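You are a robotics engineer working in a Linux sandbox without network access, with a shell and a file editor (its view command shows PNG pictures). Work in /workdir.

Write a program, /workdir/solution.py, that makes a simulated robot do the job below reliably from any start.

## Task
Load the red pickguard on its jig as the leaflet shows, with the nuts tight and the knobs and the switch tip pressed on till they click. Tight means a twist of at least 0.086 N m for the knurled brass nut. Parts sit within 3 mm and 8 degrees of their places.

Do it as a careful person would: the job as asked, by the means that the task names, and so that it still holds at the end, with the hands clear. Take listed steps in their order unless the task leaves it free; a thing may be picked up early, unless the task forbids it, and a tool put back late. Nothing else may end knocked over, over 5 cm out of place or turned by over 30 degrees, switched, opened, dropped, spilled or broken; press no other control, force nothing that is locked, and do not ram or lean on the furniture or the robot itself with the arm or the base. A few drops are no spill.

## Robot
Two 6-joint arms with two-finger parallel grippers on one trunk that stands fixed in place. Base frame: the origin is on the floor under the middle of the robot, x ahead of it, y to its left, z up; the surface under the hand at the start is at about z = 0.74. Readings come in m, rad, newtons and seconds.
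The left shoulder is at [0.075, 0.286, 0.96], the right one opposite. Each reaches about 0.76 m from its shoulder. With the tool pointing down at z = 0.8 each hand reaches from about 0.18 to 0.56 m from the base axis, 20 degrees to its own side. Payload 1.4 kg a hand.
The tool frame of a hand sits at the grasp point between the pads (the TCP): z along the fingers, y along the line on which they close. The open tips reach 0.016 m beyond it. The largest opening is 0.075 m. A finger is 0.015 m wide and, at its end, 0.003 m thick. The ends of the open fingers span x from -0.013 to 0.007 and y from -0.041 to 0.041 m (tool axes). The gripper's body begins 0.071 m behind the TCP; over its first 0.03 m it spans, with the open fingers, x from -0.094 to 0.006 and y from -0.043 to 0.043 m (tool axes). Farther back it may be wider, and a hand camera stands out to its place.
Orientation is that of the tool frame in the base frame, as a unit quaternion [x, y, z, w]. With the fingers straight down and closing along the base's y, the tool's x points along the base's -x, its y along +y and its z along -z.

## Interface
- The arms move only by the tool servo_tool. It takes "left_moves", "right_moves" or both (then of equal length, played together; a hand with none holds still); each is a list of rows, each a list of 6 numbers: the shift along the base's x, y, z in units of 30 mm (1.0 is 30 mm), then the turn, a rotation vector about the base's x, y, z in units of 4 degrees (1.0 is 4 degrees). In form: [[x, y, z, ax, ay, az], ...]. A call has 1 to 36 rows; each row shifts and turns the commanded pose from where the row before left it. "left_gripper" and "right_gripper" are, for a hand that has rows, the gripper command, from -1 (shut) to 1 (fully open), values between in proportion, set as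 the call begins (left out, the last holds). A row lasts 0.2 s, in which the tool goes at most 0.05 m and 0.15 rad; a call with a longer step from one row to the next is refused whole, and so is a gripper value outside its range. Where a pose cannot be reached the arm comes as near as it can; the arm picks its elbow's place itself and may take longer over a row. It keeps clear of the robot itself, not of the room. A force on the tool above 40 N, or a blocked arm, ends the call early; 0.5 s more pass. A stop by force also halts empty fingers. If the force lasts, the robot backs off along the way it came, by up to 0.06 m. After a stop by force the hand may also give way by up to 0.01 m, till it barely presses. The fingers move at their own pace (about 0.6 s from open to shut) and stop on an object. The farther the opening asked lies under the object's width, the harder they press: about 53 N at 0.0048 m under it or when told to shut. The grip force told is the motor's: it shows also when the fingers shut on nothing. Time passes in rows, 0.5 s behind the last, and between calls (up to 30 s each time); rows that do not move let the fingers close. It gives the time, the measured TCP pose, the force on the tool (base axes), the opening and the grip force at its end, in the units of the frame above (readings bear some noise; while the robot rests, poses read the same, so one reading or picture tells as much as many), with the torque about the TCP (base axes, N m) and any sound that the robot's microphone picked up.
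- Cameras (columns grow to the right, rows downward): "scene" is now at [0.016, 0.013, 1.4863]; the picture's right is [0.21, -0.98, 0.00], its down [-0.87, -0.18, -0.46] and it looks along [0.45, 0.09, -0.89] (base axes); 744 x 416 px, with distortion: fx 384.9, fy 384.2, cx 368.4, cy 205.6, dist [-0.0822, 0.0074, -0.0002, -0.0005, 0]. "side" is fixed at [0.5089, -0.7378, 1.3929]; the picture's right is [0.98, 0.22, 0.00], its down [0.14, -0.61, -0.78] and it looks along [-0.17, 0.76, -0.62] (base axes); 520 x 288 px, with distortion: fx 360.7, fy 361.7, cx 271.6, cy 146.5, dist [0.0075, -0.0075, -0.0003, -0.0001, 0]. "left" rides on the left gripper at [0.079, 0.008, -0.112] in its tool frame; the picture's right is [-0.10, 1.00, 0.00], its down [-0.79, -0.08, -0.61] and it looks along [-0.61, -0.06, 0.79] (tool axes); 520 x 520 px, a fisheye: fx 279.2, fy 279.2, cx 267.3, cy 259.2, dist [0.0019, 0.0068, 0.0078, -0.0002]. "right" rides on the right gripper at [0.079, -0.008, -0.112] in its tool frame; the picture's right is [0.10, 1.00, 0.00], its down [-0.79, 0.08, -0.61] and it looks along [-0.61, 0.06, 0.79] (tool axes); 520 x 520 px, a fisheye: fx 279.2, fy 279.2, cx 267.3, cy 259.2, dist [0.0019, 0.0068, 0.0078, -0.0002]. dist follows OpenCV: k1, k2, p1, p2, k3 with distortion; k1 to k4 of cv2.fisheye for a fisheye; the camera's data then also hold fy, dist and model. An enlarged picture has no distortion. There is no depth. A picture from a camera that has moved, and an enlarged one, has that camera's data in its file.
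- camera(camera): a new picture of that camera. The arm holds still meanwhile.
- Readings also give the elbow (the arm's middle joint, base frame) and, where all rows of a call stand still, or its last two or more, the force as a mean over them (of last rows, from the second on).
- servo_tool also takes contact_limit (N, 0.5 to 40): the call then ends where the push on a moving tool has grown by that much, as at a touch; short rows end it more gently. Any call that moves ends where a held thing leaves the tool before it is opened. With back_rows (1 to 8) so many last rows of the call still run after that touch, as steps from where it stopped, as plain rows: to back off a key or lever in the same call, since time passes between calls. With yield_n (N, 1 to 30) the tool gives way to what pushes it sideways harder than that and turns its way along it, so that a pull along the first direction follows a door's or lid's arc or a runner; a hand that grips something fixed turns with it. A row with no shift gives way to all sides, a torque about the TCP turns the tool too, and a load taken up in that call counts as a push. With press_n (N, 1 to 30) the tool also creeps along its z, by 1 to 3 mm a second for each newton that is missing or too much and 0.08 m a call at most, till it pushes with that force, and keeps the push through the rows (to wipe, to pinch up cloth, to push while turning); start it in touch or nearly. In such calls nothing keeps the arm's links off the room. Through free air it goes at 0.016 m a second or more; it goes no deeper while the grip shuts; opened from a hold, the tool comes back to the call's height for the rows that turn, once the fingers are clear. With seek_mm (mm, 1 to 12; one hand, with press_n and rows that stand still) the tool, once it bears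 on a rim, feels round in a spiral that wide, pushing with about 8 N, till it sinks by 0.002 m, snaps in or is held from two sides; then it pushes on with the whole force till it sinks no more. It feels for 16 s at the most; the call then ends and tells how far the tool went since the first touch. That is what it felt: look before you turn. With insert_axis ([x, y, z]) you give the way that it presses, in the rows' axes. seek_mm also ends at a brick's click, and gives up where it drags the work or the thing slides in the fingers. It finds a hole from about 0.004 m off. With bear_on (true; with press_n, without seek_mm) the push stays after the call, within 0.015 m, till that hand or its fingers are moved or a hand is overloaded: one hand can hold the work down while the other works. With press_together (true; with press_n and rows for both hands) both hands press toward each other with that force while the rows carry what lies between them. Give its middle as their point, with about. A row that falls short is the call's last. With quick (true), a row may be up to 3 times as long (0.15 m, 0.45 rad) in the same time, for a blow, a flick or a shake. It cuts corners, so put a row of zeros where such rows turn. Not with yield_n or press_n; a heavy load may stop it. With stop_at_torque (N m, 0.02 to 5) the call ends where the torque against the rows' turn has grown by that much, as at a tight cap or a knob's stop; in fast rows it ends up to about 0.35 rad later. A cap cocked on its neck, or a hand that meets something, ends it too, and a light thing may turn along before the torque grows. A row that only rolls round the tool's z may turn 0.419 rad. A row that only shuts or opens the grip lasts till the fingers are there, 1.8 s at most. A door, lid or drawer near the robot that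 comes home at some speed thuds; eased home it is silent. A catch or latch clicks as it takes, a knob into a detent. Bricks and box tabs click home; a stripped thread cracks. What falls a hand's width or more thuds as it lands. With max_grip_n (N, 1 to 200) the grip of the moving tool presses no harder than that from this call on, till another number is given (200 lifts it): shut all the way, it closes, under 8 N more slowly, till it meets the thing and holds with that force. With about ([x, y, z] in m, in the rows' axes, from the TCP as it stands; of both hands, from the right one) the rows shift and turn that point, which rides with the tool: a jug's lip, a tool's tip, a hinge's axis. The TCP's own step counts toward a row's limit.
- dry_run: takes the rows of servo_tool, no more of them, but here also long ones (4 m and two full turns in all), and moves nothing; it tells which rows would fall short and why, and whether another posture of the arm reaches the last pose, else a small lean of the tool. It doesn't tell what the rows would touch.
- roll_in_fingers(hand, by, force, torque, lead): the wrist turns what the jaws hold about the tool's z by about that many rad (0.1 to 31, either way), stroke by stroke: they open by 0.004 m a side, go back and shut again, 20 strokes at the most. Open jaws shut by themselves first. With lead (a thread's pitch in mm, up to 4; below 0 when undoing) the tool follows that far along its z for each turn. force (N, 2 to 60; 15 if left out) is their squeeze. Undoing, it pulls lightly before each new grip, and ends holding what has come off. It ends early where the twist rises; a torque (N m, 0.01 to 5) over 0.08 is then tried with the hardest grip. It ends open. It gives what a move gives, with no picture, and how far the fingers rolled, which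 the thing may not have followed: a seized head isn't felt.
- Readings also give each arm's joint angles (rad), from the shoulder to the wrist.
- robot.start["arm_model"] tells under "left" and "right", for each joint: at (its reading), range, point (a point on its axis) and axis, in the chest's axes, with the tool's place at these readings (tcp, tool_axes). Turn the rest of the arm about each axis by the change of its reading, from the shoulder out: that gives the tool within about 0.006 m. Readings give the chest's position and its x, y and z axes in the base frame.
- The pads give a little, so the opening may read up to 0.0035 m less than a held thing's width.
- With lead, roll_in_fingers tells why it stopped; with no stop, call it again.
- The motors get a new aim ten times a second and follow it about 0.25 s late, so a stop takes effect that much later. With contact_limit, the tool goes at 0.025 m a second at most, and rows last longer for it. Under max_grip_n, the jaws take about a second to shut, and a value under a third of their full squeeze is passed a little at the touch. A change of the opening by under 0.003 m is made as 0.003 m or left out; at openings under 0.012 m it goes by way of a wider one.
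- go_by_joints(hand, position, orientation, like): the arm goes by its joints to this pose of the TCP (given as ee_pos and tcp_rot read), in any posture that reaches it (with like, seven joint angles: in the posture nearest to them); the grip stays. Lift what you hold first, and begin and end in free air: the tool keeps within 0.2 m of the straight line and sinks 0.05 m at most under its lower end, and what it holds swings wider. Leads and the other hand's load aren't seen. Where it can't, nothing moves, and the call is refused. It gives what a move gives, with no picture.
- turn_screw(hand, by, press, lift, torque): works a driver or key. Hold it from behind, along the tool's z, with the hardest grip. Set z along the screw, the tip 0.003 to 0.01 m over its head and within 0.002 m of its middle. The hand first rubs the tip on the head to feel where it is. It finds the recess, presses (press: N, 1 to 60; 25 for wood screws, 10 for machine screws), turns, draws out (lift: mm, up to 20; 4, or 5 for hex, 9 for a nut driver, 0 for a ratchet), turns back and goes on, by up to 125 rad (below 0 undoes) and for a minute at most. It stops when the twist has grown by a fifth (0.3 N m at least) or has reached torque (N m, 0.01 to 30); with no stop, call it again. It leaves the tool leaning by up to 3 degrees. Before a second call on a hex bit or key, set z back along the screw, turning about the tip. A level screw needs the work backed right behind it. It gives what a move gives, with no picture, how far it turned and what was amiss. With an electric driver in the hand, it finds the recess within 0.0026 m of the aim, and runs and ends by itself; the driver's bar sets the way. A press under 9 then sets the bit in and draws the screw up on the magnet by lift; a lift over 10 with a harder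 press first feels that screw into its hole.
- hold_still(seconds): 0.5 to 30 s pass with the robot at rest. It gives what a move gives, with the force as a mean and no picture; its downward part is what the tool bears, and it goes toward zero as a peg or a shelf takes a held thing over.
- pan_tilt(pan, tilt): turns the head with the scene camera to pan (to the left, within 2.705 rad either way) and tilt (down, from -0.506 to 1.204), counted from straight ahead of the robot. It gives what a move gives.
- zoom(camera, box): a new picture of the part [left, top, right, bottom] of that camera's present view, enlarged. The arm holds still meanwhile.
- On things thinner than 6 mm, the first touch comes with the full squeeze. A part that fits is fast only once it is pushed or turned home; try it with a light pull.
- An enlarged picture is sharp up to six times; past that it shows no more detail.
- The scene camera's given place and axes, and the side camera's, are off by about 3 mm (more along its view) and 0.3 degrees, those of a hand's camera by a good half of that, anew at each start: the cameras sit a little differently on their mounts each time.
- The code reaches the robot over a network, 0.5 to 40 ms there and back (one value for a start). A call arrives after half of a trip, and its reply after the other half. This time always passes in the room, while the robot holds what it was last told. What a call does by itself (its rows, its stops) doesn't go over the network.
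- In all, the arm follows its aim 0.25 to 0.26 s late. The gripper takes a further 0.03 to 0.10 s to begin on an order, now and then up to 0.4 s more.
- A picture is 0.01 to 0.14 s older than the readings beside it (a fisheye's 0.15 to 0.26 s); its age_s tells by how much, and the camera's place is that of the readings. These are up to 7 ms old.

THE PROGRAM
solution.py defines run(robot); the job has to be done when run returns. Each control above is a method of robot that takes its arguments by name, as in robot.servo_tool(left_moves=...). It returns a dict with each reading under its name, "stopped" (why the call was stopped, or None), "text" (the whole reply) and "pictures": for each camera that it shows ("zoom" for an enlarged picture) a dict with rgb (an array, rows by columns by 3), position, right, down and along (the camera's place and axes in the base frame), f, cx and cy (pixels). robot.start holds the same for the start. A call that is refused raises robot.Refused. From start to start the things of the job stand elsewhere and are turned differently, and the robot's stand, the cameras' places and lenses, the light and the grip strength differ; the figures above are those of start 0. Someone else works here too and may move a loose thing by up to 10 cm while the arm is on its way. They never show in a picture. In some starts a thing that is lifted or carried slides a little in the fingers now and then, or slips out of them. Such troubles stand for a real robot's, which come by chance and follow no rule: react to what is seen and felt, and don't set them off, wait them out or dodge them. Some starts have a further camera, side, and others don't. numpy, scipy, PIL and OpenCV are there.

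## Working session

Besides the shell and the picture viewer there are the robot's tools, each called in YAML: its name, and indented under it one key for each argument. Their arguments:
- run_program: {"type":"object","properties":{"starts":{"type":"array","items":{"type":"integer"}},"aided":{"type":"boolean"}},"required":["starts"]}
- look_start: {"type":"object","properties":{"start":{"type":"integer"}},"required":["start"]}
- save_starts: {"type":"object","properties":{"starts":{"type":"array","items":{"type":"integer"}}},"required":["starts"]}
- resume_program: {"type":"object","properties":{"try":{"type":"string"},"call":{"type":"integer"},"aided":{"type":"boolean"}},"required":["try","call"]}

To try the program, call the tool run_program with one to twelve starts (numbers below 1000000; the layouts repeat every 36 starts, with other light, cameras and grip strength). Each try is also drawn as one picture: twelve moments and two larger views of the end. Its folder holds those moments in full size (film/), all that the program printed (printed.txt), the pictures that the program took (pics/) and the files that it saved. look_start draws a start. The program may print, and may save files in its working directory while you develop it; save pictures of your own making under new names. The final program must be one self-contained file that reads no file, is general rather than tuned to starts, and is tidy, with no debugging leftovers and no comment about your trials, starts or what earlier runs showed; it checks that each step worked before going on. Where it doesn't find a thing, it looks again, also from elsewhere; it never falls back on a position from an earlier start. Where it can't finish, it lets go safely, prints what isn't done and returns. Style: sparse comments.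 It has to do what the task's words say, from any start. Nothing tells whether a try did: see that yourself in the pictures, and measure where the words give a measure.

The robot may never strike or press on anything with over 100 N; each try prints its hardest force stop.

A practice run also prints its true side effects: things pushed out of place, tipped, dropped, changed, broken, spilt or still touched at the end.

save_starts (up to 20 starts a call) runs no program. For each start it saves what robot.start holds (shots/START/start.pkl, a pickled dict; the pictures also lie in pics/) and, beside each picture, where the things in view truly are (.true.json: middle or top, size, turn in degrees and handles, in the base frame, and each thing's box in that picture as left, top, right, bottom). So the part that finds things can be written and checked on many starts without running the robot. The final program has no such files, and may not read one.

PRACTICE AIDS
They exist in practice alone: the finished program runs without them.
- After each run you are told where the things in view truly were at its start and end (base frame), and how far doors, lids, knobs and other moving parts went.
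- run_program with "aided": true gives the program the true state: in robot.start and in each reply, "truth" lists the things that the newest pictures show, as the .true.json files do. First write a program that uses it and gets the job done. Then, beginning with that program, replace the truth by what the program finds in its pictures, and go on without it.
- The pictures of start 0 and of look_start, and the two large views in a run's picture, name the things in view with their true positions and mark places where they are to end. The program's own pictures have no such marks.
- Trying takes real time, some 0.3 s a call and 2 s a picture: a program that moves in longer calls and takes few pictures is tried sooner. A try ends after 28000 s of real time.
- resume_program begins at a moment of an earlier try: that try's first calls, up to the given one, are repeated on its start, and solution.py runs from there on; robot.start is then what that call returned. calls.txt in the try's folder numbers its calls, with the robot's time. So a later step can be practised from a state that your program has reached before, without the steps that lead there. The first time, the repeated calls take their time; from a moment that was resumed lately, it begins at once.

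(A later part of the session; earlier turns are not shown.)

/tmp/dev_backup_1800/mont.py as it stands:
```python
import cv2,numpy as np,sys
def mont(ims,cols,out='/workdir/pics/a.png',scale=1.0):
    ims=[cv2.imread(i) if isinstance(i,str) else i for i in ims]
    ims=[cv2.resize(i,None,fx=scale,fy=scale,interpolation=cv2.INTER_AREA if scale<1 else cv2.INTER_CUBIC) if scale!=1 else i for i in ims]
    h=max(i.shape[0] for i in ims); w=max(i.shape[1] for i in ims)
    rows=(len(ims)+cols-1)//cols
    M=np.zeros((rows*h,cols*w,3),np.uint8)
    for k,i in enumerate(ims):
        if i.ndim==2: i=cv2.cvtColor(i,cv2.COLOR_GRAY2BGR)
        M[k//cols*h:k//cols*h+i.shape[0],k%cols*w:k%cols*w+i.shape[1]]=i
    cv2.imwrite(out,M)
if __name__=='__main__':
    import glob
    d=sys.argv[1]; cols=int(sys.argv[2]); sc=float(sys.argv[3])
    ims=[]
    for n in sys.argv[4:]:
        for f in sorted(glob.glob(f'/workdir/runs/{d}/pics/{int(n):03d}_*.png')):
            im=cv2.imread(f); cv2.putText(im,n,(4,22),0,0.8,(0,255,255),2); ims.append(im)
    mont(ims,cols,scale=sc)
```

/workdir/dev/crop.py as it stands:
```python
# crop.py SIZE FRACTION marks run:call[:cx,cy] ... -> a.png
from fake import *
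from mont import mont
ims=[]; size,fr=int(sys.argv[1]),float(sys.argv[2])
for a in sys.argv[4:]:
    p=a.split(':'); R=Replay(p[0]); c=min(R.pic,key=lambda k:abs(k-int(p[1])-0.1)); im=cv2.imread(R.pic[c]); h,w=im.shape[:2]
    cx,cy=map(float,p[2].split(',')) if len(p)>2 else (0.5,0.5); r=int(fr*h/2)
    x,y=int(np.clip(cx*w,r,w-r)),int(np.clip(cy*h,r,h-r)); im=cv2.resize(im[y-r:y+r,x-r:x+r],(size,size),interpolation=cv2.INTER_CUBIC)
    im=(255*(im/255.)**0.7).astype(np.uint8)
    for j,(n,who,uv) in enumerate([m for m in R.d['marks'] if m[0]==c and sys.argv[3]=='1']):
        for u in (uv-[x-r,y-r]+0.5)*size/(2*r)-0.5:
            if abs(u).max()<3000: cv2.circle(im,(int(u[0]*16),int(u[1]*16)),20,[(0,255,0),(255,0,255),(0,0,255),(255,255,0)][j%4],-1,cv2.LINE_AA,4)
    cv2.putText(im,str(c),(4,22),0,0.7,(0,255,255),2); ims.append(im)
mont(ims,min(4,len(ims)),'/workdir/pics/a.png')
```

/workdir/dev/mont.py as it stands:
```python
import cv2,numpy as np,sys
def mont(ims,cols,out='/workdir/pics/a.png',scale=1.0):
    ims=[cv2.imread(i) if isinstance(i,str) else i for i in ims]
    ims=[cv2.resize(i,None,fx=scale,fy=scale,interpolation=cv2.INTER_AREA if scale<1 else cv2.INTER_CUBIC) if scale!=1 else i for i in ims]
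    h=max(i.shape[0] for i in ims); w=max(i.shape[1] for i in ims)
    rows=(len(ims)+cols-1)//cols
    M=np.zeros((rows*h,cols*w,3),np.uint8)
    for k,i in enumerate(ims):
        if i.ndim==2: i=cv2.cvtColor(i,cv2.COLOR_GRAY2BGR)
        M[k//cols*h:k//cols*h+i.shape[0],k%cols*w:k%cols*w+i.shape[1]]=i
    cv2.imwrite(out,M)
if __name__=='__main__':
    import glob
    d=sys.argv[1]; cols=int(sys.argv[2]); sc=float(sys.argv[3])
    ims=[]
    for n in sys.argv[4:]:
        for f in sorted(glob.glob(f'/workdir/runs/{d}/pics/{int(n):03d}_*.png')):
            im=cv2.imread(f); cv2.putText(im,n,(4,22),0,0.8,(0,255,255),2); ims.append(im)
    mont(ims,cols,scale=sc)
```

```bash
cd /workdir/dev && cat p9_job.py p9z_run.py
```

```text
class Job(Bench):
    """The handling of the parts."""

    def free_spots(self, kind, relief, turns, count=16):
        pts = np.mgrid[self.low[0] + 0.035:self.high[0] - 0.15:0.01, self.low[1] + 0.075:self.high[1] - 0.07:0.01].reshape(2, -1).T
        cells = map_cells(pts)
        room = cv2.distanceTransform((relief.heights < TABLE + 0.002).astype(np.uint8), cv2.DIST_L2, 5)[cells[:, 0], cells[:, 1]] * CELL
        room = np.minimum(room, 0.06) * (pts[:, 0] > SLAB_HIGH[0] + 0.05) - np.linalg.norm(kind.shape.corners[:, :2], axis=1).max()
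        spots = []
        while room.max() > 0.005 and len(spots) < count:
            spots.append(pts[room.argmax()])
            room[np.linalg.norm(pts - spots[-1], axis=1) < 0.07] = 0
        return np.array([flat_pose(x, y, TABLE, a) for x, y in spots for a in turns]).reshape(-1, 4, 4)

    def plan(self, thing, step, seat, *without):
        """The next carry that brings a part nearer to its seat; one that lies is first stood up."""
        if thing.is_propped():
            return self.fetch(thing, *without)
        kind, relief = thing.kind, self.relief(thing, self.beneath(seat), *without)
        span = 2 * PI if kind.upright else kind.period or 0.1
        spots = self.free_spots(kind, relief, np.arange(0, span, max(span, PI) / 12))
        if kind.upright:
            tilts, lowered = np.radians([0, 8, 15, 24]), 0.0015
            leaning = [pose((0, 0, -(kind.upright.shape.corners @ R[2]).min() - lowered), R)
                       for R in (rot(tilt * unit(rotvec(kind.rest[:3, :3]))) for tilt in tilts)]
            places = self.free_spots(kind.upright, relief, np.arange(0, 2 * PI, PI / 9), 9)
            goals = (places[:, None] @ leaning).reshape(-1, 4, 4) @ inv(kind.rest)
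        else:
            lowered = -max(0.0, 1 - step.seat - min(grip.tips for grip in kind.grips)) * MM
            goals = np.array([seat @ pose((0, 0, -lowered), rot_z(a)) for a in np.arange(0, 2 * PI - 0.01, kind.period or PI / 12)])

        def last(arm, grasps):
            if kind is NUT:
                return 0.4 * np.maximum(1.2 - np.nan_to_num(arm.rough_joints(goals[:, None] @ grasps.poses)[..., 5]), 0)
            return np.tile(4 * tilts ** 2, len(places))[:, None] if kind.upright else np.zeros((1, 1))

        for awkward in (False, True):
            if leg := plan_legs(self.arms, self.grasps(kind, awkward), thing.pose, goals, spots, relief, last):
                return leg._replace(goal=above(leg.goal, lowered * leg.final))

    def grasps(self, kind, awkward):
        """After a failure the costs are stirred, so that another grasp gets its turn."""
        grasps = grasps_of(kind, awkward)
        stir = np.random.default_rng(self.failures).uniform(0, 0.25 * self.failures, len(grasps.costs))
        return grasps._replace(costs=grasps.costs + stir - stir.min())

    def plan_direct(self, thing, goals, *without):
        return plan_legs(self.arms, self.grasps(thing.kind, True), thing.pose, goals, [], self.relief(thing, *without))

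    def fetch(self, thing, *without):
        """A carry to any free spot."""
        spots = self.free_spots(thing.kind, self.relief(), np.arange(0, 2 * PI, PI / 6), 8)
        leg = len(spots) and self.plan_direct(thing, spots, *without)
        return leg._replace(final=False) if leg else None

    def grasp(self, leg, thing):
        """Tells whether the fingers took hold of the part; not if it lies otherwise than was planned for."""
        arm, planned = leg.arm, thing.pose
        arm.drift = np.eye(4)
        self.travel(arm, hovering(thing.pose @ leg.grasp), gape(leg.width))
        self.see_loose(arm, thing)
        T = thing.pose @ leg.grasp
        if (np.abs(difference(planned, thing.pose)) > [0.008] * 3 + [0.2] * 3).any() or not arm.rough_joints(T)[2] > STRAIGHT:
            return False
        clear = apply(thing.pose, thing.shape.corners)[:, 2].max() - hand_in(T[None], 0)[0, :, 2].min() + 0.004
        for attempt, within in enumerate((0.002, 0.0025, 0.004)):
            arm.move(hovering(T, clear))
            arm.settle(hovering(T, clear), within=0.0015)
            if attempt or leg.width > 0.025:
                self.see_loose(arm, thing, 0.005)
                T = thing.pose @ leg.grasp
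                arm.settle(hovering(T, clear), within=0.0007)
            arm.move(T, 0.005)
            arm.settle(T)
            if norm((arm.tool() - T)[:3, 3]) < within:
                break
        else:
            raise Failed("the fingers don't get round the %s" % thing.name)
        arm.shut()
        if not min(leg.width - 0.004, 0.008 if leg.cost >= 2 else 1) < arm.width < leg.width + 0.003:
            raise Failed("the fingers did not close on the %s" % thing.name)
        hold = inv(arm.tool()) @ thing.pose
        self.load, self.hold = thing, shifted(hold, [0, inv(leg.grasp)[1, 3] - hold[1, 3], 0])
        return True

    def pick(self, leg, thing):
        arm = leg.arm
        if self.grasp(leg, thing):
            start = arm.tool()
            if not arm.follow(arm.line(hovering(start)), still=2):
                raise Failed("the %s arm was stopped" % arm.side)
            if (hovering(start) - arm.tool())[2, 3] > 0.008:
                arm.move(start)
                self.let_go(arm)
                raise Failed("the %s is stuck" % thing.name)
            view = arm.picture(apply(arm.tool() @ self.hold, thing.shape.centre), thing.shape.radius + 0.008)
            self.see_held(view, True)
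            if thing.kind is POT:
                self.hold = inv(view.tool) @ by_its_board(view, thing, [], 0.4)
        return self.load is thing

    def rise(self, arm):
        """Takes the empty hand up; with the elbow nearly straight, by the shoulder alone."""
        if arm.q[2] > STRAIGHT:
            return arm.move(hovering(arm.tool()), 0.008, still=2)
        arm.follow(eased(arm.q, arm.q + np.eye(6)[1] * HOVER / jacobian(arm.side, arm.q)[2, 1], arm.side, 0.008), still=2)

    def let_go(self, arm):
        if self.load:
            self.load.pose = arm.tool() @ self.hold
        wide = min(arm.width + 0.011, FULL_OPENING)
        arm.relax()
        arm.grip(wide)
        self.load = None
        if arm.width < wide - 0.003:
            arm.grip(arm.width - 0.001)
            arm.move(above(arm.tool(), 0.005))
            arm.grip(wide)
        self.rise(arm)

    def set_down(self, arm, goal):
        """Puts the held part down; one that was lying stands from then on, if goal turns it up."""
        thing = self.load
        self.travel(arm, above(goal, HOVER) @ inv(self.hold))
        arm.move(above(goal, 0.003) @ inv(self.hold), 0.008)
        arm.follow(arm.line(above(goal, -0.002) @ inv(self.hold), 0.003))
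        if goal[2, 2] < 0.7:
            self.hold = self.hold @ thing.kind.rest
            thing.become(thing.kind.upright, thing.pose)
        self.let_go(arm)
        thing.pose = flat_pose(*thing.pose[:2, 3], goal[2, 3] if thing.kind is GUARD else TABLE, yaw_of(thing.pose))

    def put_aside(self, arm):
        """Takes the held part up and puts it on a free spot; the pickguard goes back on its stand."""
        self.lift_to(arm, min((arm.tool() @ self.hold)[2, 3] + HOVER, JIG_TOP + 0.05))
        if self.load.kind is GUARD:
            return self.set_down(arm, self.fixtures["stand"].pose)
        relief, lowest = self.relief(), hand_in(inv(self.hold)[None], gape(arm.width))[0, :, 2].min()
        spots = pose((0, 0, max(0.001 - lowest, 0))) @ self.free_spots(self.load.kind, relief, np.arange(0, 2 * PI, PI / 12))
        # Something that has been moved may be in the way right under the hand.
        here = np.linalg.norm((spots - arm.tool() @ self.hold)[:, :2, 3], axis=1) < 0.04
        costs = ease(arm, spots @ inv(self.hold), gape(arm.width), relief) + 5 * here if len(spots) else [np.inf]
        if not np.isfinite(min(costs)):
            raise Failed("there is no room to put the %s down" % self.load.name)
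        self.set_down(arm, spots[np.argmin(costs)])

    def carry_over(self, leg):
        thing = self.load
        self.set_down(leg.arm, leg.goal)
        if leg.final or leg.cost >= 1:
            self.inspect(thing, 0.014 if leg.cost < 1 else 0.025)

    def slide(self, thing):
        """Draws a part over the bench with the shut fingers behind it; where they catch it only slightly, they bear down."""
        arm, T, depth, shift = plan_slide(self.arms, thing, self.relief(thing), self.low[0])
        planned, force, arm.drift = thing.centre(), 3.0 * (depth < 0.006), np.eye(4)
        self.travel(arm, hovering(T), 0.0)
        self.see_loose(arm, thing)
        T = shifted(T, thing.centre() - planned)
        arm.move(above(T, 0.003), 0.008)
        arm.bear([arm.joints(T)] * 3, np.linspace(0, force, 3), FINGERTIP)
        for stage in np.linspace(0, 1.1, 3 * int(norm(shift) / 0.015) + 4)[1:].reshape(-1, 3):
            if arm.lost or (apply(arm.tool(), FINGERTIP) - apply(T, FINGERTIP))[2] < -0.007:
                break
            arm.bear([arm.joints(shifted(T, s * shift)) for s in stage], force, FINGERTIP)
        thing.pose = shifted(thing.pose, 0.8 * (arm.tool() - T)[:3, 3] * [1, 1, 0])
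        self.rise(arm)
        self.inspect(thing, 0.03)

    def make_way(self, thing, step, seat):
        """Moves another part that is in the way of this one, or else slides this one to where it can be grasped."""
        def gap(other):
            return min(norm(other.centre() - point) for point in (thing.centre(), seat[:3, 3]))

        for other in sorted((other for other in self.loose if other is not thing and other.kind is not GUARD), key=gap)[:4]:
            if self.plan(thing, step, seat, other) and (leg := self.fetch(other)):
                return self.pick(leg, other) and self.carry_over(leg)
        if thing.kind is GUARD:
            raise Failed("the pickguard is out of reach")
        self.slide(thing)

    def descend(self, arm, level, force):
        """Straight down till the part's base is at this level, with a push."""
        T = arm.tool()
        depth = (T @ self.hold)[2, 3] - level
        path = [arm.joints(above(T, -d)) for d in np.linspace(0, depth, int(abs(depth) / 0.003) + 3)[1:]]
        if not arm.bear(path, np.linspace(0, force, len(path)), self.hold[:3, 3], 2):
            raise Failed("the %s arm was stopped" % arm.side)

    def beneath(self, seat):
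        """The part that one with this seat goes onto."""
        near = [thing for thing in self.mounted[1:] if thing.kind is not GUARD and norm(thing.pose[:2, 3] - seat[:2, 3]) < 0.005]
        return near[0] if near else None

    def gauge(self, arm, goal, radius, lowered):
        """Rests the held part on the rim of its place; that it then lies at this height tells how far it is from the camera.

        Gives how much lower it hangs than was thought at first, which so far was put at lowered."""
        thing, drift, width = self.load, arm.drift, RIMS[self.load.name]
        aside = unit(arm.tool()[:3, 1] * [1, 1, 0]) * width
        rim = shifted(goal, -aside if aside @ goal[:3, 0] > 0 else aside)
        arm.move(above(rim, 0.004) @ inv(self.hold))
        arm.settle(above(rim, 0.004), self.hold, 0.2 * width, 0.0)
        if arm.touch(rim, self.hold):
            view = self.sight(arm, goal[:3, 3], radius)
            ray, total = (thing.pose - view.T)[:3, 3], lowered + (thing.pose - goal)[2, 3]
            total *= -0.7 * width < total < 0.005
            self.hold, lowered = inv(view.tool) @ shifted(thing.pose, (lowered - total) * ray / ray[2]), total
        arm.drift = drift
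        self.lift_to(arm, goal[2, 3] + 0.004)
        return lowered

    def lift_to(self, arm, level):
        arm.move(above(arm.tool(), max(level - (arm.tool() @ self.hold)[2, 3], 0.002)), 0.006)

    def insert(self, arm, step):
        """Brings the held part into its pocket or onto the part beneath."""
        thing, depth, target = self.load, (step.entry - step.seat) * MM, self.beneath(self.load.seat)
        relative = inv(target.seat) @ thing.seat if target else None
        reach, radius = thing.shape.radius if thing.kind.period else 0.0, thing.shape.radius + 0.035
        goal, sunk, lowered = above(thing.seat, depth), 0.0, 0.0
        self.travel(arm, above(goal, 0.02) @ inv(self.hold))
        if thing.kind is TIP:
            arm.move(shifted(above(goal, 0.014), -0.012 * unit(arm.tool()[:3, 0] * [1, 1, 0])) @ inv(self.hold), still=2)
            self.find_lever(self.sight(arm, goal[:3, 3], radius), target)
        arm.move(above(goal, 0.009) @ inv(self.hold), still=2)
        self.sight(arm, goal[:3, 3], radius, target, True)
        for attempt, offset in enumerate(OFFSETS):
            gauging = thing.name in RIMS and attempt % 2 == 0
            if attempt:
                self.lift_to(arm, goal[2, 3] + 0.004)
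            if gauging:
                lowered = self.gauge(arm, goal, radius, lowered)
            if attempt or gauging or thing.pose[2, 2] < np.cos(0.04):
                arm.move(above(goal, 0.005) @ inv(self.hold))
            arm.settle(goal, self.hold, 0.0008, reach, 0.003)
            view = self.sight(arm, goal[:3, 3], radius, target)
            thing.seat = target.pose @ relative if target else thing.seat
            goal = above(thing.seat, depth)
            # A part that rested on the rim but seemed lower is that much nearer to the camera than it looks.
            ray = (goal - view.T)[:3, 3]
            aim = shifted(goal, rot_z(np.arctan2(ray[1], ray[0]))[:, :2] @ offset - attempt % 2 * np.clip(sunk, -0.002, 0.002) * ray / ray[2])
            arm.settle(aim, self.hold, 0.0004, reach, 0.002, 8)
            if arm.feel(aim, self.hold, reach, 0.002) or thing.kind is TIP:
                self.sink(arm)
            drift = arm.drift
            self.sight(arm, goal[:3, 3], radius)
            if thing.kind is not NUT:
                arm.drift = drift
            sunk, centred = goal[2, 3] - thing.pose[2, 3], thing.kind is NUT or norm((goal - thing.pose)[:2, 3]) < 0.003
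            enough = depth - 0.003 if not centred else 0.0035 if thing.kind is TIP else min(0.6 * depth, depth - 0.0035)
            if enough < sunk < depth + 0.004 or self.clicked():
                return
        raise Failed("the %s does not go into its place" % thing.name)

    def sink(self, arm):
        """Takes a part that has found its way on down. The tip needs a push; a pot is turned to and fro till its lugs go in."""
        kind, level, point = self.load.kind, self.load.seat[2, 3], self.hold[:3, 3]
        if kind is TIP:
            return self.push(arm, (4, 8, 12))
        self.descend(arm, *((level + 0.002, 0.0) if kind is NUT else (level - 0.001, 1.5)))
        T = above(arm.tool(), -0.002)
        for angle in (0.04, 0.08, -0.04, -0.08, -0.12, -0.16, 0.12, 0.16):
            if kind is POT and (arm.tool() @ self.hold)[2, 3] > level + 0.003:
                arm.bear(arm.line(turned(T, angle, apply(T, point))), 2.0, point, 1)

    def clicked(self):
        return any(word in arm.heard for arm in self.arms for word in ("snap", "click"))

    def push(self, arm, forces):
        for force in forces:
            if not self.clicked():
                self.descend(arm, (arm.tool() @ self.hold)[2, 3] - 0.002, force)

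    def press(self, arm):
        """Pushes the held part on, harder and harder, till it clicks."""
        self.push(arm, (5, 9, 13, 17, 21, 25 + 2 * self.failures))
        self.let_go(arm)
        if not self.clicked():
            raise Failed("the %s does not click" % self.started.name)

    def start_nut(self, arm):
        """Sets the held nut on its thread and gives it its first turn."""
        nut, seat = self.load, self.load.seat
        arm.feel(above(seat, -0.002), self.hold, 0.0, 0.002, 6)
        P, angles = arm.tool() @ self.hold, -0.07 * np.arange(1, 50)
        T = flat_pose(*seat[:2, 3], P[2, 3], yaw_of(P)) @ inv(self.hold)
        tools = np.array([turned(T, a, seat[:3, 3]) for a in angles])
        free = np.isfinite(ease(arm, tools, 0.029, self.relief(self.beneath(seat)), 0.006)) & (joint_margin(arm.rough_joints(tools)) > 0.07)
        arm.swing(T, np.r_[seat[:2, 3], P[2, 3]], angles[max(0, np.r_[free, False].argmin() - 1)], 4.0)
        self.let_go(arm)
        nut.pose = seat

    def tighten(self, nut):
        """Turns a nut that is on its thread stroke by stroke, the last ones in short parts, till the twist rises.

        Tells whether it did. A nut that lies on the pickguard and still turns freely is upside down."""
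        axis = np.r_[nut.seat[:2, 3], JIG_TOP + GUARD_TOP + 0.002]
        arm, first, angle = longest_stroke(self.arms, axis, 0.029, self.relief(nut, self.beneath(nut.seat)), self.active, self.failures)
        self.travel(arm, above(first, HOVER), 0.027)
        arm.move(above(first, 0.003))
        parts, earlier, misses = int(np.ceil(angle / 0.42)), [], 0
        for stroke in range(int(60 / angle) + 4):
            arm.resync()
            if stroke < 2 or stroke % 2 or misses:
                arm.settle(first, reach=0.0)
                view = self.sight(arm, axis, 0.04)
                fits = [fit_thing(view, nut, self.things(), [0.0004, 0.0004, 0.0015] + [0.01] * 3, (9, 5, 3), above(nut.seat, h))
                        for h in (0, -0.003, -0.0057)]
                nut.pose = max(fits, key=lambda fit: fit.support).pose
            arm.settle(first, within=0.0007, reach=0.0)
            arm.relax()
            arm.grip(0)
            misses = 0 if 0.011 < arm.width < 0.017 else misses + 1
            if misses > 2:
                raise Failed("the fingers did not close on the nut")
            if misses:
                first = above(first, -0.001)
                arm.grip(0.027)
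                arm.move(above(first, 0.01))
                arm.settle(above(first, 0.01), reach=0.0)
                arm.move(above(first, 0.002))
                continue
            T, twists = above(first, (arm.tool() - first)[2, 3]), np.full(parts, 0.1)
            if (stroke + 1) * angle < 22 and nut.pose[2, 3] > JIG_TOP + GUARD_TOP + 0.002:
                arm.swing(T, axis, -angle, 4.0)
            else:
                usual = np.median(earlier, 0) if len(earlier) > 1 else twists.copy()
                for i in range(parts):
                    if not arm.swing(turned(T, -i * angle / parts, axis), axis, -angle / parts, 4.0):
                        break
                    twists[i] = arm.twist
                    if arm.twist > usual[i] + TIGHT and arm.steady_twist() > usual[i] + TIGHT:
                        self.let_go(arm)
                        return True
                earlier.append(twists)
            arm.relax()
            arm.grip(0.027)
            back = wrap(yaw_of(first) - yaw_of(arm.tool()) - angle / 2) + angle / 2
            arm.swing(above(turned(first, -back, axis), 0.002), axis, back)
        self.rise(arm)
        self.started = None
        if nut.pose[2, 3] < JIG_TOP + GUARD_TOP + 0.002:
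            nut.become(NUT_UPSIDE_DOWN, pose(nut.pose[:3, 3], rot_z(PI)))
        return False

    def lay_guard(self, arm):
        seat = self.load.seat
        point, inner = apply(seat, [-0.04, 0.02, 0.02]), pose((-0.03, -0.02, 0))
        self.travel(arm, above(seat, 0.085) @ inv(self.hold))
        for height in (0.06, 0.045):
            if self.sight(arm, point, 0.2, wide=True).held.support < 0.35:
                raise Failed("it can't be made out how the pickguard lies in the fingers")
            arm.move(above(seat, height) @ inv(self.hold), still=2)
        self.sight(arm, point, 0.2)
        for height, within in ((0.034, 0.001), (0.027, 0.0006), (0.017, 0.0006), (0.012, 0.0004)):
            arm.move(above(seat, height) @ inv(self.hold), 0.004, still=2)
            self.sight(arm, point, 0.2)
            arm.settle(above(seat, height) @ inner, self.hold @ inner, within, 0.1)
            self.sight(arm, point, 0.2)
        arm.move(above(seat, -0.002) @ inv(self.hold), 0.002, still=2)
        self.sight(arm, point, 0.2)

    def is_home(self, thing, miss):
        """Whether a part that seems this far from its seat is in it. One that has clicked is fast, and isn't pulled at again."""
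        leeway = 2.5 if thing.kind in (KNOB, TIP) and self.clicked() else 1.0
        return norm(miss[:3]) < 0.0025 * leeway and norm(miss[3:5]) < 0.08 * leeway

    def check_seated(self):
        """Looks at the part that was just let go, and counts it as done if it sits in its place."""
        thing = self.started
        seat = thing.pose = thing.seat if thing.kind is not NUT else pose(np.r_[thing.seat[:2, 3], JIG_TOP + GUARD_TOP])
        view = self.sight(self.active, seat[:3, 3], thing.shape.radius + 0.035)
        fit = fit_thing(view, thing, self.things(), [0.001, 0.001, 0.002] + [0.03] * 3, (14, 9, 5, 3, 2.5))
        miss = difference(seat, fit.pose)
        if fit.support < 0.3 or not self.is_home(thing, miss) or green_beside(view, thing):
            thing.pose = fit.pose
            raise Failed("the %s does not sit in its place" % thing.name)
        thing.pose = above(seat, miss[2] * (not thing.kind.period or thing.kind is GUARD))
        self.refit(view, thing)
        self.loose.remove(thing)
        self.mounted.append(thing)
        self.started = None

    def mount(self, arm, step, seat):
        thing, self.load.seat = self.load, seat
        for each in self.arms:
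            each.heard = ""
        if step.kind is GUARD:
            self.lay_guard(arm)
        else:
            self.insert(arm, step)
        self.started = thing
        if step.kind is NUT:
            self.start_nut(arm)
            if not self.tighten(thing):
                return
        elif step.kind in (KNOB, TIP):
            self.press(arm)
        else:
            self.let_go(arm)
        self.check_seated()

    def resume(self, step):
        """Looks how a part stands that was left at its seat, and finishes it; else it is to be picked up again."""
        thing, seat = self.started, self.started.seat
        arm = self.go_over(seat[:3, 3], 0.5 - 0.2 * ((self.failures - 1) % 3))
        if arm is None:
            raise Failed("the %s can't be looked at" % thing.name)
        view, tilt = self.sight(arm, seat[:3, 3], thing.shape.radius + 0.035), min(0.25, 0.006 / thing.shape.radius)
        starts = [above(seat, h * MM) for h in np.arange(-6 * (step.kind is NUT), step.entry - step.seat + 2, 3)]
        starts += [T @ pose(R=rot(turn)) for T in starts[1::max(1, len(starts) // 3)] for turn in raised(ring(tilt, 8), 0)]
        fit = max((fit_thing(view, thing, self.things(), [0.002, 0.002, 0.002, 0.1, 0.1, 0.05], WIDE, T) for T in starts),
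                  key=lambda fit: fit.support - 0.2 * norm(fit.pose[2, :2]) - 25 * norm((fit.pose - seat)[:2, 3]))
        if fit.support < 0.37 or green_beside(view, Thing(thing.kind, fit.pose)):
            self.forget(thing)
        thing.pose, miss = fit.pose, difference(seat, fit.pose)
        on_post = norm(miss[:2]) < (0.004 if step.kind is NUT else 0.002) and miss[2] < 0.006
        if on_post and step.kind is NUT:
            if not self.tighten(thing):
                return
        elif on_post and step.kind in (KNOB, TIP) and not self.clicked():
            thing.pose = above(seat, miss[2])
            leg = self.plan_direct(thing, thing.pose[None], self.beneath(seat))
            if not (leg and self.grasp(leg, thing)):
                raise Failed("the %s can't be pressed on" % thing.name)
            self.press(leg.arm)
        elif not self.is_home(thing, miss):
            self.started = None
            return
        self.check_seated()

    def do(self, step):
        seat = self.jig.pose @ flat_pose(step.spot[0] * MM, step.spot[1] * MM, step.seat * MM, np.radians(step.spot[2]))
        done, handled = len(self.mounted), self.started
        if self.started:
            self.resume(step)
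        for _ in range(14):
            if len(self.mounted) > done:
                return
            parts = sorted((thing for thing in self.loose if thing.name == step.kind.name),
                           key=lambda thing: (thing is not handled, thing.pose[0, 3]))
            if not parts:
                raise Failed("the %s is not to be found" % step.kind.name)
            plans = ((thing, self.plan(thing, step, seat)) for thing in parts)
            thing, leg = next((pair for pair in plans if pair[1]), (parts[0], None))
            if thing is not handled and thing.kind is not GUARD and (self.failures or thing.unsure):
                self.inspect(thing)
            elif leg is None:
                self.make_way(thing, step, seat)
            elif self.pick(leg, thing):
                if thing.kind.upright or not leg.final:
                    self.carry_over(leg)
                else:
                    self.mount(leg.arm, step, leg.goal)
            handled = thing
        if len(self.mounted) == done:
            raise Failed("the %s can't be brought to the jig" % step.kind.name)

    def free_hand(self):
        """Puts down what the hand still holds, and takes the hand up."""
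        arm, thing = self.active, self.load
        if arm is None:
            return
        slipped = arm.width < 0.004 or "left the tool" in str(arm.stop)
        arm.resync()
        if thing and slipped:
            self.load, thing.pose = None, arm.tool() @ self.hold
            if thing.seat is not None and norm((thing.pose - thing.seat)[:2, 3]) < 0.01:
                self.started = thing
            elif thing is not self.started:
                # It has left the fingers a little way back.
                way = np.array(self.way_back or [arm.q])
                thing.pose = arm.tool(way[min(np.abs(way - arm.q).max(1).argmin() + 2, len(way) - 1)]) @ self.hold
                self.loose.remove(thing)
                self.gone.append(thing)
        if self.load and thing is not self.started:
            self.put_aside(arm)
        elif self.load or slipped or arm.opening < 0.001 or self.relief().room(arm.tool()[None], arm.width)[0] < 0.015:
            self.let_go(arm)

    def withdraw(self):
        for way_out in (self.free_hand, lambda: self.load and self.let_go(self.active), self.park):
            try:
                way_out()
            except Exception as failure:
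                print("Trouble:", failure)

    def prepare(self):
        for arm in self.arms:
            arm.follow(eased(arm.q, PARKED[arm.side], arm.side))
        self.find_jig()
        self.survey()
        for arm in self.arms:
            self.calibrate(arm)
        self.look_round()

    def work(self):
        self.prepare()
        while len(self.mounted) <= len(STEPS):
            step = STEPS[len(self.mounted) - 1]
            try:
                if self.failures:
                    self.free_hand()
                    if not self.started:
                        self.sought = step.kind.name
                        self.survey()
                        self.look_round(step.kind.name)
                self.do(step)
                self.failures = self.arms[0].wary = self.arms[1].wary = 0
            except (Failed, self.robot.Refused, ValueError) as failure:
                print("Trouble:", failure)
                self.failures += 1
                if self.failures > 6:
                    raise
        self.park()


def run(robot):
    job = Job(robot)
    try:
        job.work()
        print("Done: the pickguard is loaded.")
    except Exception as failure:
        print("Stopped:", failure)
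        job.withdraw()
        print("Not done:", ", ".join(step.kind.name for step in STEPS[max(len(job.mounted) - 1, 0):]) or "parking the arm")
```

```bash
cd /workdir/dev && python crop.py 420 1.0 1 044_start20:519 044_start20:522 044_start20:507 044_start20:508; ls /workdir/runs/044_start20/pics | awk -F_ '$1>=503 && $1<=523' | grep png | tr '\n' ' '; grep -n "^516 " /workdir/runs/044_start20/trace.txt | grep survey | cut -c1-600
```

```text
521_scene.png 522_zoom.png 523_zoom.png 484:516 842    survey (9) jig [466.8, 138.7, 770.0] pickgua(490,399,761|-0) switch(267,185,740|88) pot(365,-23,740|-104) pot(366,-160,740|165) pot(456,-240,740|157) knob(542,-193,740|-0) knob(418,-62,740|-0) knob(390,-107,740|-0) nut(587,-24,740|0) nut(461,-56,740|-0) nut(310,81,740|0) lying s(282,412,740|-140) stand(490,399,761|-0) leaflet(648,128,740|0) bar(298,-97,740|91) MISSING ['cover']
```

View /workdir/pics/a.png

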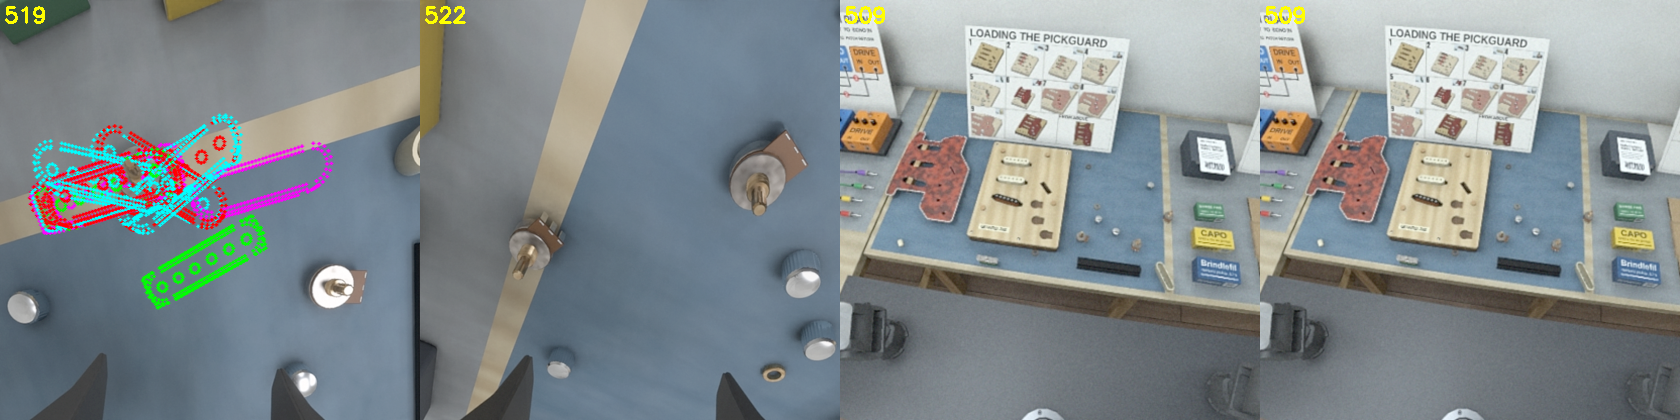

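```bash
cd /workdir/dev && cat p5_g_detect.py p5_find.py; cat off.py
```

```text
def silhouette(view, shape, T, corner=(0, 0), size=None):
    mask = np.zeros(size or (view.h, view.w), np.uint8)
    for solid in shape.solids:
        uv = np.clip(view.project(apply(T, solid.corners)) - corner, -2e4, 2e4)
        cv2.fillConvexPoly(mask, cv2.convexHull(np.round(uv * 8).astype(np.int32)), 1, shift=3)
    return mask


def widened(mask, cells):
    return cv2.dilate(mask, cv2.getStructuringElement(cv2.MORPH_ELLIPSE, (2 * cells + 1,) * 2))


def running_median(image, reach, axis):
    pad = [(reach * (k == axis),) * 2 for k in range(3)]
    window = np.sort(np.lib.stride_tricks.sliding_window_view(np.pad(image, pad, constant_values=np.nan), 2 * reach + 1, axis))
    return np.nan_to_num(np.take_along_axis(window, np.isfinite(window).sum(-1, keepdims=True) // 2, -1)[..., 0], nan=9.0)


def standing_out(flat, bare):
    """From 0 to 1, how unlike the bench a pixel is, whose colour runs in stripes along or across it."""
    image = tones(flat, 0.7)
    bench, gaps = np.where(bare[..., None] > 0, image, np.nan), []
    for axis, sparse in enumerate((bench[::6], bench[:, ::6])):
        usual = cv2.resize(running_median(sparse, 15, axis), (flat.w, flat.h), interpolation=cv2.INTER_NEAREST)
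        gaps.append(np.linalg.norm((image - usual) * np.float32([1, 1.5, 2]), axis=-1))
    return np.clip((np.minimum(*gaps) - 0.08) / 0.2, 0, 1) * bare


def window(image, centre, half):
    return cv2.getRectSubPix(image, (2 * half + 1,) * 2, tuple(map(float, centre)))


def match_kind(flat, odd, kind, level, uv, span):
    """The best pose for this kind near a pixel of the level picture, by its edges and by the patch that it covers."""
    best, point = (1.1, None), flat.on_plane(uv, level + kind.shape.centre[2])
    half = int(1.5 * kind.shape.radius / flat.cell) + 6
    patch, tries = window(odd, uv, half + span), []
    for yaw in np.arange(0, kind.period or 0.01, min(0.003 / kind.shape.radius, 0.3)):
        T = flat_pose(*(point - rot_z(yaw) @ kind.shape.centre)[:2], level, yaw)
        inside = silhouette(flat, kind.shape, T, uv - half, (2 * half + 1,) * 2)
        round_it = widened(inside, 5) - widened(inside, 1)
        template = (inside / max(inside.sum(), 1) - round_it / max(round_it.sum(), 1)).astype(np.float32)
        tries.append((T, cv2.matchTemplate(patch, template, cv2.TM_CCORR)))
    enough = max(0.1, max(scores.max() for _, scores in tries) - 0.25)
    for T, scores in tries:
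        if scores.max() > enough:
            samples = kind.shape.edges[kind.shape.shown(apply(inv(T), flat.T[:3, 3]))]
            scores += 2 * cv2.GaussianBlur(shift_scores(flat, T, samples[::1 + len(samples) // 120], 1, span), (0, 0), 0.6)
            row, column = np.unravel_index(scores.argmax(), scores.shape)
            if scores[row, column] > best[0]:
                there = flat.on_plane(uv + [column - span, row - span], point[2])
                best = (float(scores[row, column]), shifted(T, there - point))
    return best


def wood_tone(view, jig):
    uv = view.project(apply(jig.pose, np.mgrid[-0.14:0.14:0.005, -0.1:0.1:0.005, 0:1].reshape(3, -1).T))
    return np.median(view.sample(uv[view.inside(uv)], tones(view, 0.7)), 0)


def colour_misfit(view, thing, wood):
    inner = cv2.erode(silhouette(view, thing.shape, thing.pose), np.ones((3, 3), np.uint8)) > 0
    if not inner.any():
        return np.inf
    miss = tones(view, 0.7)[inner].mean(0) - wood - thing.kind.colour
    spread = [0.5 if miss[0] > 0 and thing.name in SHINY else 0.2, 0.045 if thing.name == TIP.name else 0.12, 0.07]
    return float(((miss / spread) ** 2).sum())


def green_beside(view, thing):
    """Whether the green of the switch shows outside the outline that it is thought to have."""
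    if thing.name != SWITCH.name:
        return False
    pixel = norm(thing.centre() - view.T[:3, 3]) / view.f[0]
    gap = cv2.distanceTransform(1 - silhouette(view, thing.shape, thing.pose), cv2.DIST_L2, 3) * pixel
    green = tones(view, 0.7)[..., 2] - view.arm.wood[2] < -0.15
    return np.sum(green & (gap > 0.002) & (gap < 0.025)) * pixel ** 2 > 40 * MM ** 2


def in_view(flat, view, things, level, support):
    """The pixels of a level picture that show the bench, or the top of a support, with nothing known in front."""
    hidden = silhouette(flat, SLAB, np.eye(4))
    for thing in things:
        if support is None or (thing is not support and apply(thing.pose, thing.shape.corners)[:, 2].max() > level):
            hidden |= silhouette(flat, thing.shape, thing.pose)
    if view.tool is not None:
        pts = flat.on_plane(np.stack(np.meshgrid(np.arange(0, flat.w, 4), np.arange(0, flat.h, 4)), -1), level)
        back = inv(view.tool)
        hand = hand_hides(apply(back, view.T[:3, 3]), apply(back, pts.reshape(-1, 3)), view.width).reshape(pts.shape[:2])
        hidden |= widened(cv2.resize(hand.astype(np.uint8), (flat.w, flat.h)), 4)
    for outline in support.shape.marks[1:] if support else ():
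        cv2.fillConvexPoly(hidden, cv2.convexHull(flat.project(apply(support.pose, outline[:, :3])).round().astype(np.int32)), 1)
    bare = (1 - widened(hidden, 2)) * flat.covered
    return bare if support is None else bare * silhouette(flat, support.shape, support.pose)


def find_parts(views, low, high, wanted, kinds, things, wood, support=None):
    """Looks in pictures from one place for the parts whose names are wanted, on the bench or on top of a support."""
    level = TABLE if support is None else support.pose[2, 3] + TOPS[support.name]
    flat = level_view(views, level, np.subtract(low, 0.03), np.add(high, 0.03), 0.001)
    odd = standing_out(flat, in_view(flat, views[0], things, level, support)).astype(np.float32)
    found = []

    @cache
    def rate(name, x, y, w, h, area):
        kind, uv = next(kind for kind in PARTS + FALLEN if kind.name == name), np.array([x + w // 2, y + h // 2])
        point = flat.on_plane(uv, level)
        if area < 0.5 * (kind.shape.radius / flat.cell) ** 2 or (point[:2] < low).any() or (point[:2] > high).any():
            return 0.0, None
        score, T = match_kind(flat, odd, kind, level, uv, int(np.clip(max(w, h) / 2 - 500 * kind.shape.radius, 8, 60)))
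        if T is None:
            return 0.0, None
        thing = Thing(kind, T)
        view = max(views, key=lambda view: np.minimum(view.project(point), [view.w, view.h] - view.project(point)).min())
        fit = fit_thing(view, thing, things, world_prior(T, [0.002, 0.002, 0.0001], [0.001, 0.001, 0.08]), (4, 3, 2.5))
        thing.pose = fit.pose
        return score + 2 * fit.support - 0.25 * max(0.0, colour_misfit(flat, thing, wood) - 2), thing

    def lacking(kind):
        return wanted.count(part_name(kind)) > sum(thing.name == part_name(kind) for thing in found)

    def best_match(kind):
        solid = cv2.morphologyEx((odd > 0.5).astype(np.uint8), cv2.MORPH_OPEN, np.ones((3, 3), np.uint8))
        patches = [tuple(patch) for patch in cv2.connectedComponentsWithStats(widened(solid, 2))[2][1:]]
        for patch in sorted(patches, key=lambda patch: -rate(kind.name, *patch)[0]):
            merit, thing = rate(kind.name, *patch)
            if merit < 2.3 or thing.near(found + [other for other in things if other.kind.colour], 0.01):
                continue
            rivals = (rate(rival.name, *patch) for rival in PARTS if lacking(rival) and part_name(rival) != part_name(kind) and merit < 3.5)
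            if not any(other > merit and norm(rival.centre() - thing.centre()) < 0.012 for other, rival in rivals):
                return thing

    for kind in kinds:
        while lacking(kind) and (thing := best_match(kind)):
            found.append(thing)
            odd *= 1 - widened(silhouette(flat, thing.shape, thing.pose), 3)
    return found


def attitudes(kind, roll):
    """Turns that between them come near to any way in which a part that has rolled so far can lie."""
    yaws = np.arange(0, PI, min(0.003 / kind.shape.radius, 0.26))
    pitches = np.arange(-2, 3) * 0.28 if kind.period == PI else [0]
    spins = np.arange(6) * PI / 3 if kind is POT else [0]
    return [rot_z(yaw) @ rot_y(pitch) @ rot_x(roll) @ rot_z(spin) for yaw, pitch, spin in product(yaws, pitches, spins)]


def find_any_way(views, kind, point, levels, reach, others):
    """A part that may lie any way round near a point, on one of these levels, from a picture from above and one from aside."""
    trial, (first, second), middle, fits = Thing(kind, np.eye(4)), views, kind.shape.centre, []
    twins, rolls = [other for other in others if other.name == kind.name], np.arange(18) * PI / 9

    def outline(view, T):
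        return kind.shape.edges[kind.shape.shown(apply(inv(T), view.T[:3, 3]))][::2]

    def fitted(T, reaches=(12, 8, 5, 3)):
        return fit_pose(views, lambda view, T: visible_edges(view, trial, T, others), T, T, [0.005] * 3 + [0.15] * 3, reaches)

    def best(count):
        return [fit.pose for fit in sorted(fits, key=lambda fit: -fit.support * min(fit.count, 2 * len(outline(first, fit.pose))))[:count]]

    for level, roll in product(levels, rolls):
        starts = []
        for R in attitudes(kind, roll):
            T = pose(np.r_[(point - R @ middle)[:2], level - (kind.shape.corners @ R[2]).min()], R)
            score, trial.pose = best_shift(first, [T], outline, reach, 4)
            if score > 0 and not trial.near(twins, 0.012):
                starts.append((score, trial.pose))
        for _, T in sorted(starts, key=lambda pair: -pair[0])[:6]:
            ray = apply(T, middle) - first.T[:3, 3]
            deeper = [shifted(T, dz * ray / ray[2]) for dz in np.arange(-0.012, 0.022, 0.003)]
            fits.append(fitted(max(deeper, key=lambda T: shift_scores(second, T, outline(second, T), 4, 1).max())))
    fits += [fitted(T @ pose(middle, rot_x(roll)) @ pose(-middle)) for T in best(1) for roll in rolls]
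    fits = [fitted(T, (8, 5, 3, 2.5)) for T in best(12)]
    return [thing for thing in (propped(kind, T) for T in best(3)) if thing.kind.grips]


def out_of_view(view, pts, things):
    """Which points lie behind these things or the robot."""
    eye = view.T[:3, 3]
    hidden = SLAB.hides(eye, pts)
    for thing in things:
        back = inv(thing.pose)
        hidden |= thing.shape.hides(apply(back, eye), apply(back, pts), -0.0003 if thing.kind is JIG else -0.00005)
    if view.tool is not None:
        back = inv(view.tool)
        hidden |= hand_hides(apply(back, eye), apply(back, pts), view.width)
    return hidden


def visible_edges(view, thing, T, others):
    """The thing's edge samples at pose T that neither the other things nor the hand hide."""
    edges = thing.shape.edges[thing.shape.shown(apply(inv(T), view.T[:3, 3]))]
    edges = edges[view.inside(view.project(apply(T, edges[:, :3])), -30)]
    return edges[~out_of_view(view, apply(T, edges[:, :3]), [other for other in others if other is not thing])]


def by_its_board(view, pot, things, span):
    """A pot's pose, turned about the shaft to where the brown of its board shows; a hidden board keeps its heading."""
    grid = np.mgrid[-22:22:0.4, -22:22:0.4].reshape(2, -1).T
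    grid = grid[np.abs(np.linalg.norm(grid, axis=1) - 17) < 4.5]
    pts = apply(pot.pose, raised(grid, 10.7) * MM)
    seen = ~out_of_view(view, pts, [pot] + things) & view.inside(view.project(pts))
    if not seen.any():
        return pot.pose
    miss = (view.sample(view.project(pts[seen]), tones(view, 0.7)) - view.arm.wood - (-0.6, 0.04, 0.09)) / (0.45, 0.12, 0.04)
    brown, (x, y) = np.exp(-0.5 * (miss ** 2).sum(1)) - 0.35, grid[seen].T
    turns = np.arange(-span, span, 0.01)
    scores = [brown[(np.abs(x * c + y * s - 12) < 6.2) & (np.abs(y * c - x * s) < 9.1)].sum() for c, s in zip(np.cos(turns), np.sin(turns))]
    return pot.pose @ pose(R=rot_z(turns[np.argmax(scores - 8 * np.abs(turns))]))


def carried(edges, T):
    return np.c_[apply(T, edges[:, :3]), edges[:, 3:6] @ T[:3, :3].T, edges[:, 6]]


def best_shift(view, poses, edges, reach, cell=3):
    """The best match of one of these poses, slid along its level by up to reach; with its score."""
    best = (-1.0, None)
    for T in poses:
        samples = edges(view, T)
        if len(samples) < 8:
            continue
        middle = apply(T, samples[:, :3].mean(0))
        span = int(reach * view.f[0] / norm(middle - view.T[:3, 3]) / cell) + 1
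        scores = cv2.GaussianBlur(shift_scores(view, T, samples[::1 + len(samples) // 250], cell, span), (0, 0), 0.7)
        row, column = np.unravel_index(scores.argmax(), scores.shape)
        if scores[row, column] > best[0]:
            there = view.on_plane(view.project(middle) + cell * np.array([column - span, row - span]), middle[2])
            best = (float(scores[row, column]), shifted(T, there - middle))
    return best


def turned(T, angle, about):
    return pose(about, rot_z(angle)) @ pose(-np.asarray(about)) @ T


def world_prior(T, shift, turn):
    """Stiffness in a pose's own axes for errors of these sizes along and about the base's."""
    R = np.kron(np.eye(2), T[:3, :3])
    return R.T @ np.diag(1 / np.r_[shift, turn] ** 2) @ R


def fit_thing(view, thing, others, sigma, reaches, start=None):
    start = thing.pose if start is None else start
    return fit_pose([view], lambda view, T: visible_edges(view, thing, T, others), start, start, sigma, reaches)
from fake import *
from mont import mont
import time
m=load_solution()
def state(run,call):
    R=Replay(run); m.TAP=m.Tap(R); m.LINES.append(''); job=m.Job(m.TAP); m.restore(job,R.d['saved'][max(k for k in R.d['saved'] if k<=call)]); return R,job
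def view_at(R,job,c):
    name,kw,r=R.d['log'][c-1]; v=m.View(dict(list(r['pictures'].values())[0],rgb=cv2.imread(R.pic[c])[:,:,::-1]))
    if kw['camera']=='scene': v.T=job.scene_error@v.T; return v
    arm=job.arms[kw['camera']=='right']; arm.drift=np.eye(4)
    for n,k,r in R.d['log'][max(c-4,0):c]:
        if arm.side+'_ee_pos' in r: arm.read(r)
    v.arm,v.width,v.q,v.play=arm,arm.width,arm.q,arm.play; arm.place_view(v); return v
def drawn(v,things,others=(),size=450):
    im=cv2.resize(np.ascontiguousarray(v.rgb[:,:,::-1]),None,fx=size/v.w,fy=size/v.w,interpolation=cv2.INTER_AREA)
    for j,t in enumerate(things):
        for u in (v.project(m.apply(t.pose,m.visible_edges(v,t,t.pose,list(others))[:,:3]))+0.5)*size/v.w-0.5:
            cv2.circle(im,(int(u[0]*16),int(u[1]*16)),14,[(0,255,0),(255,0,255),(0,0,255)][j%3],-1,cv2.LINE_AA,4)
    return im
```

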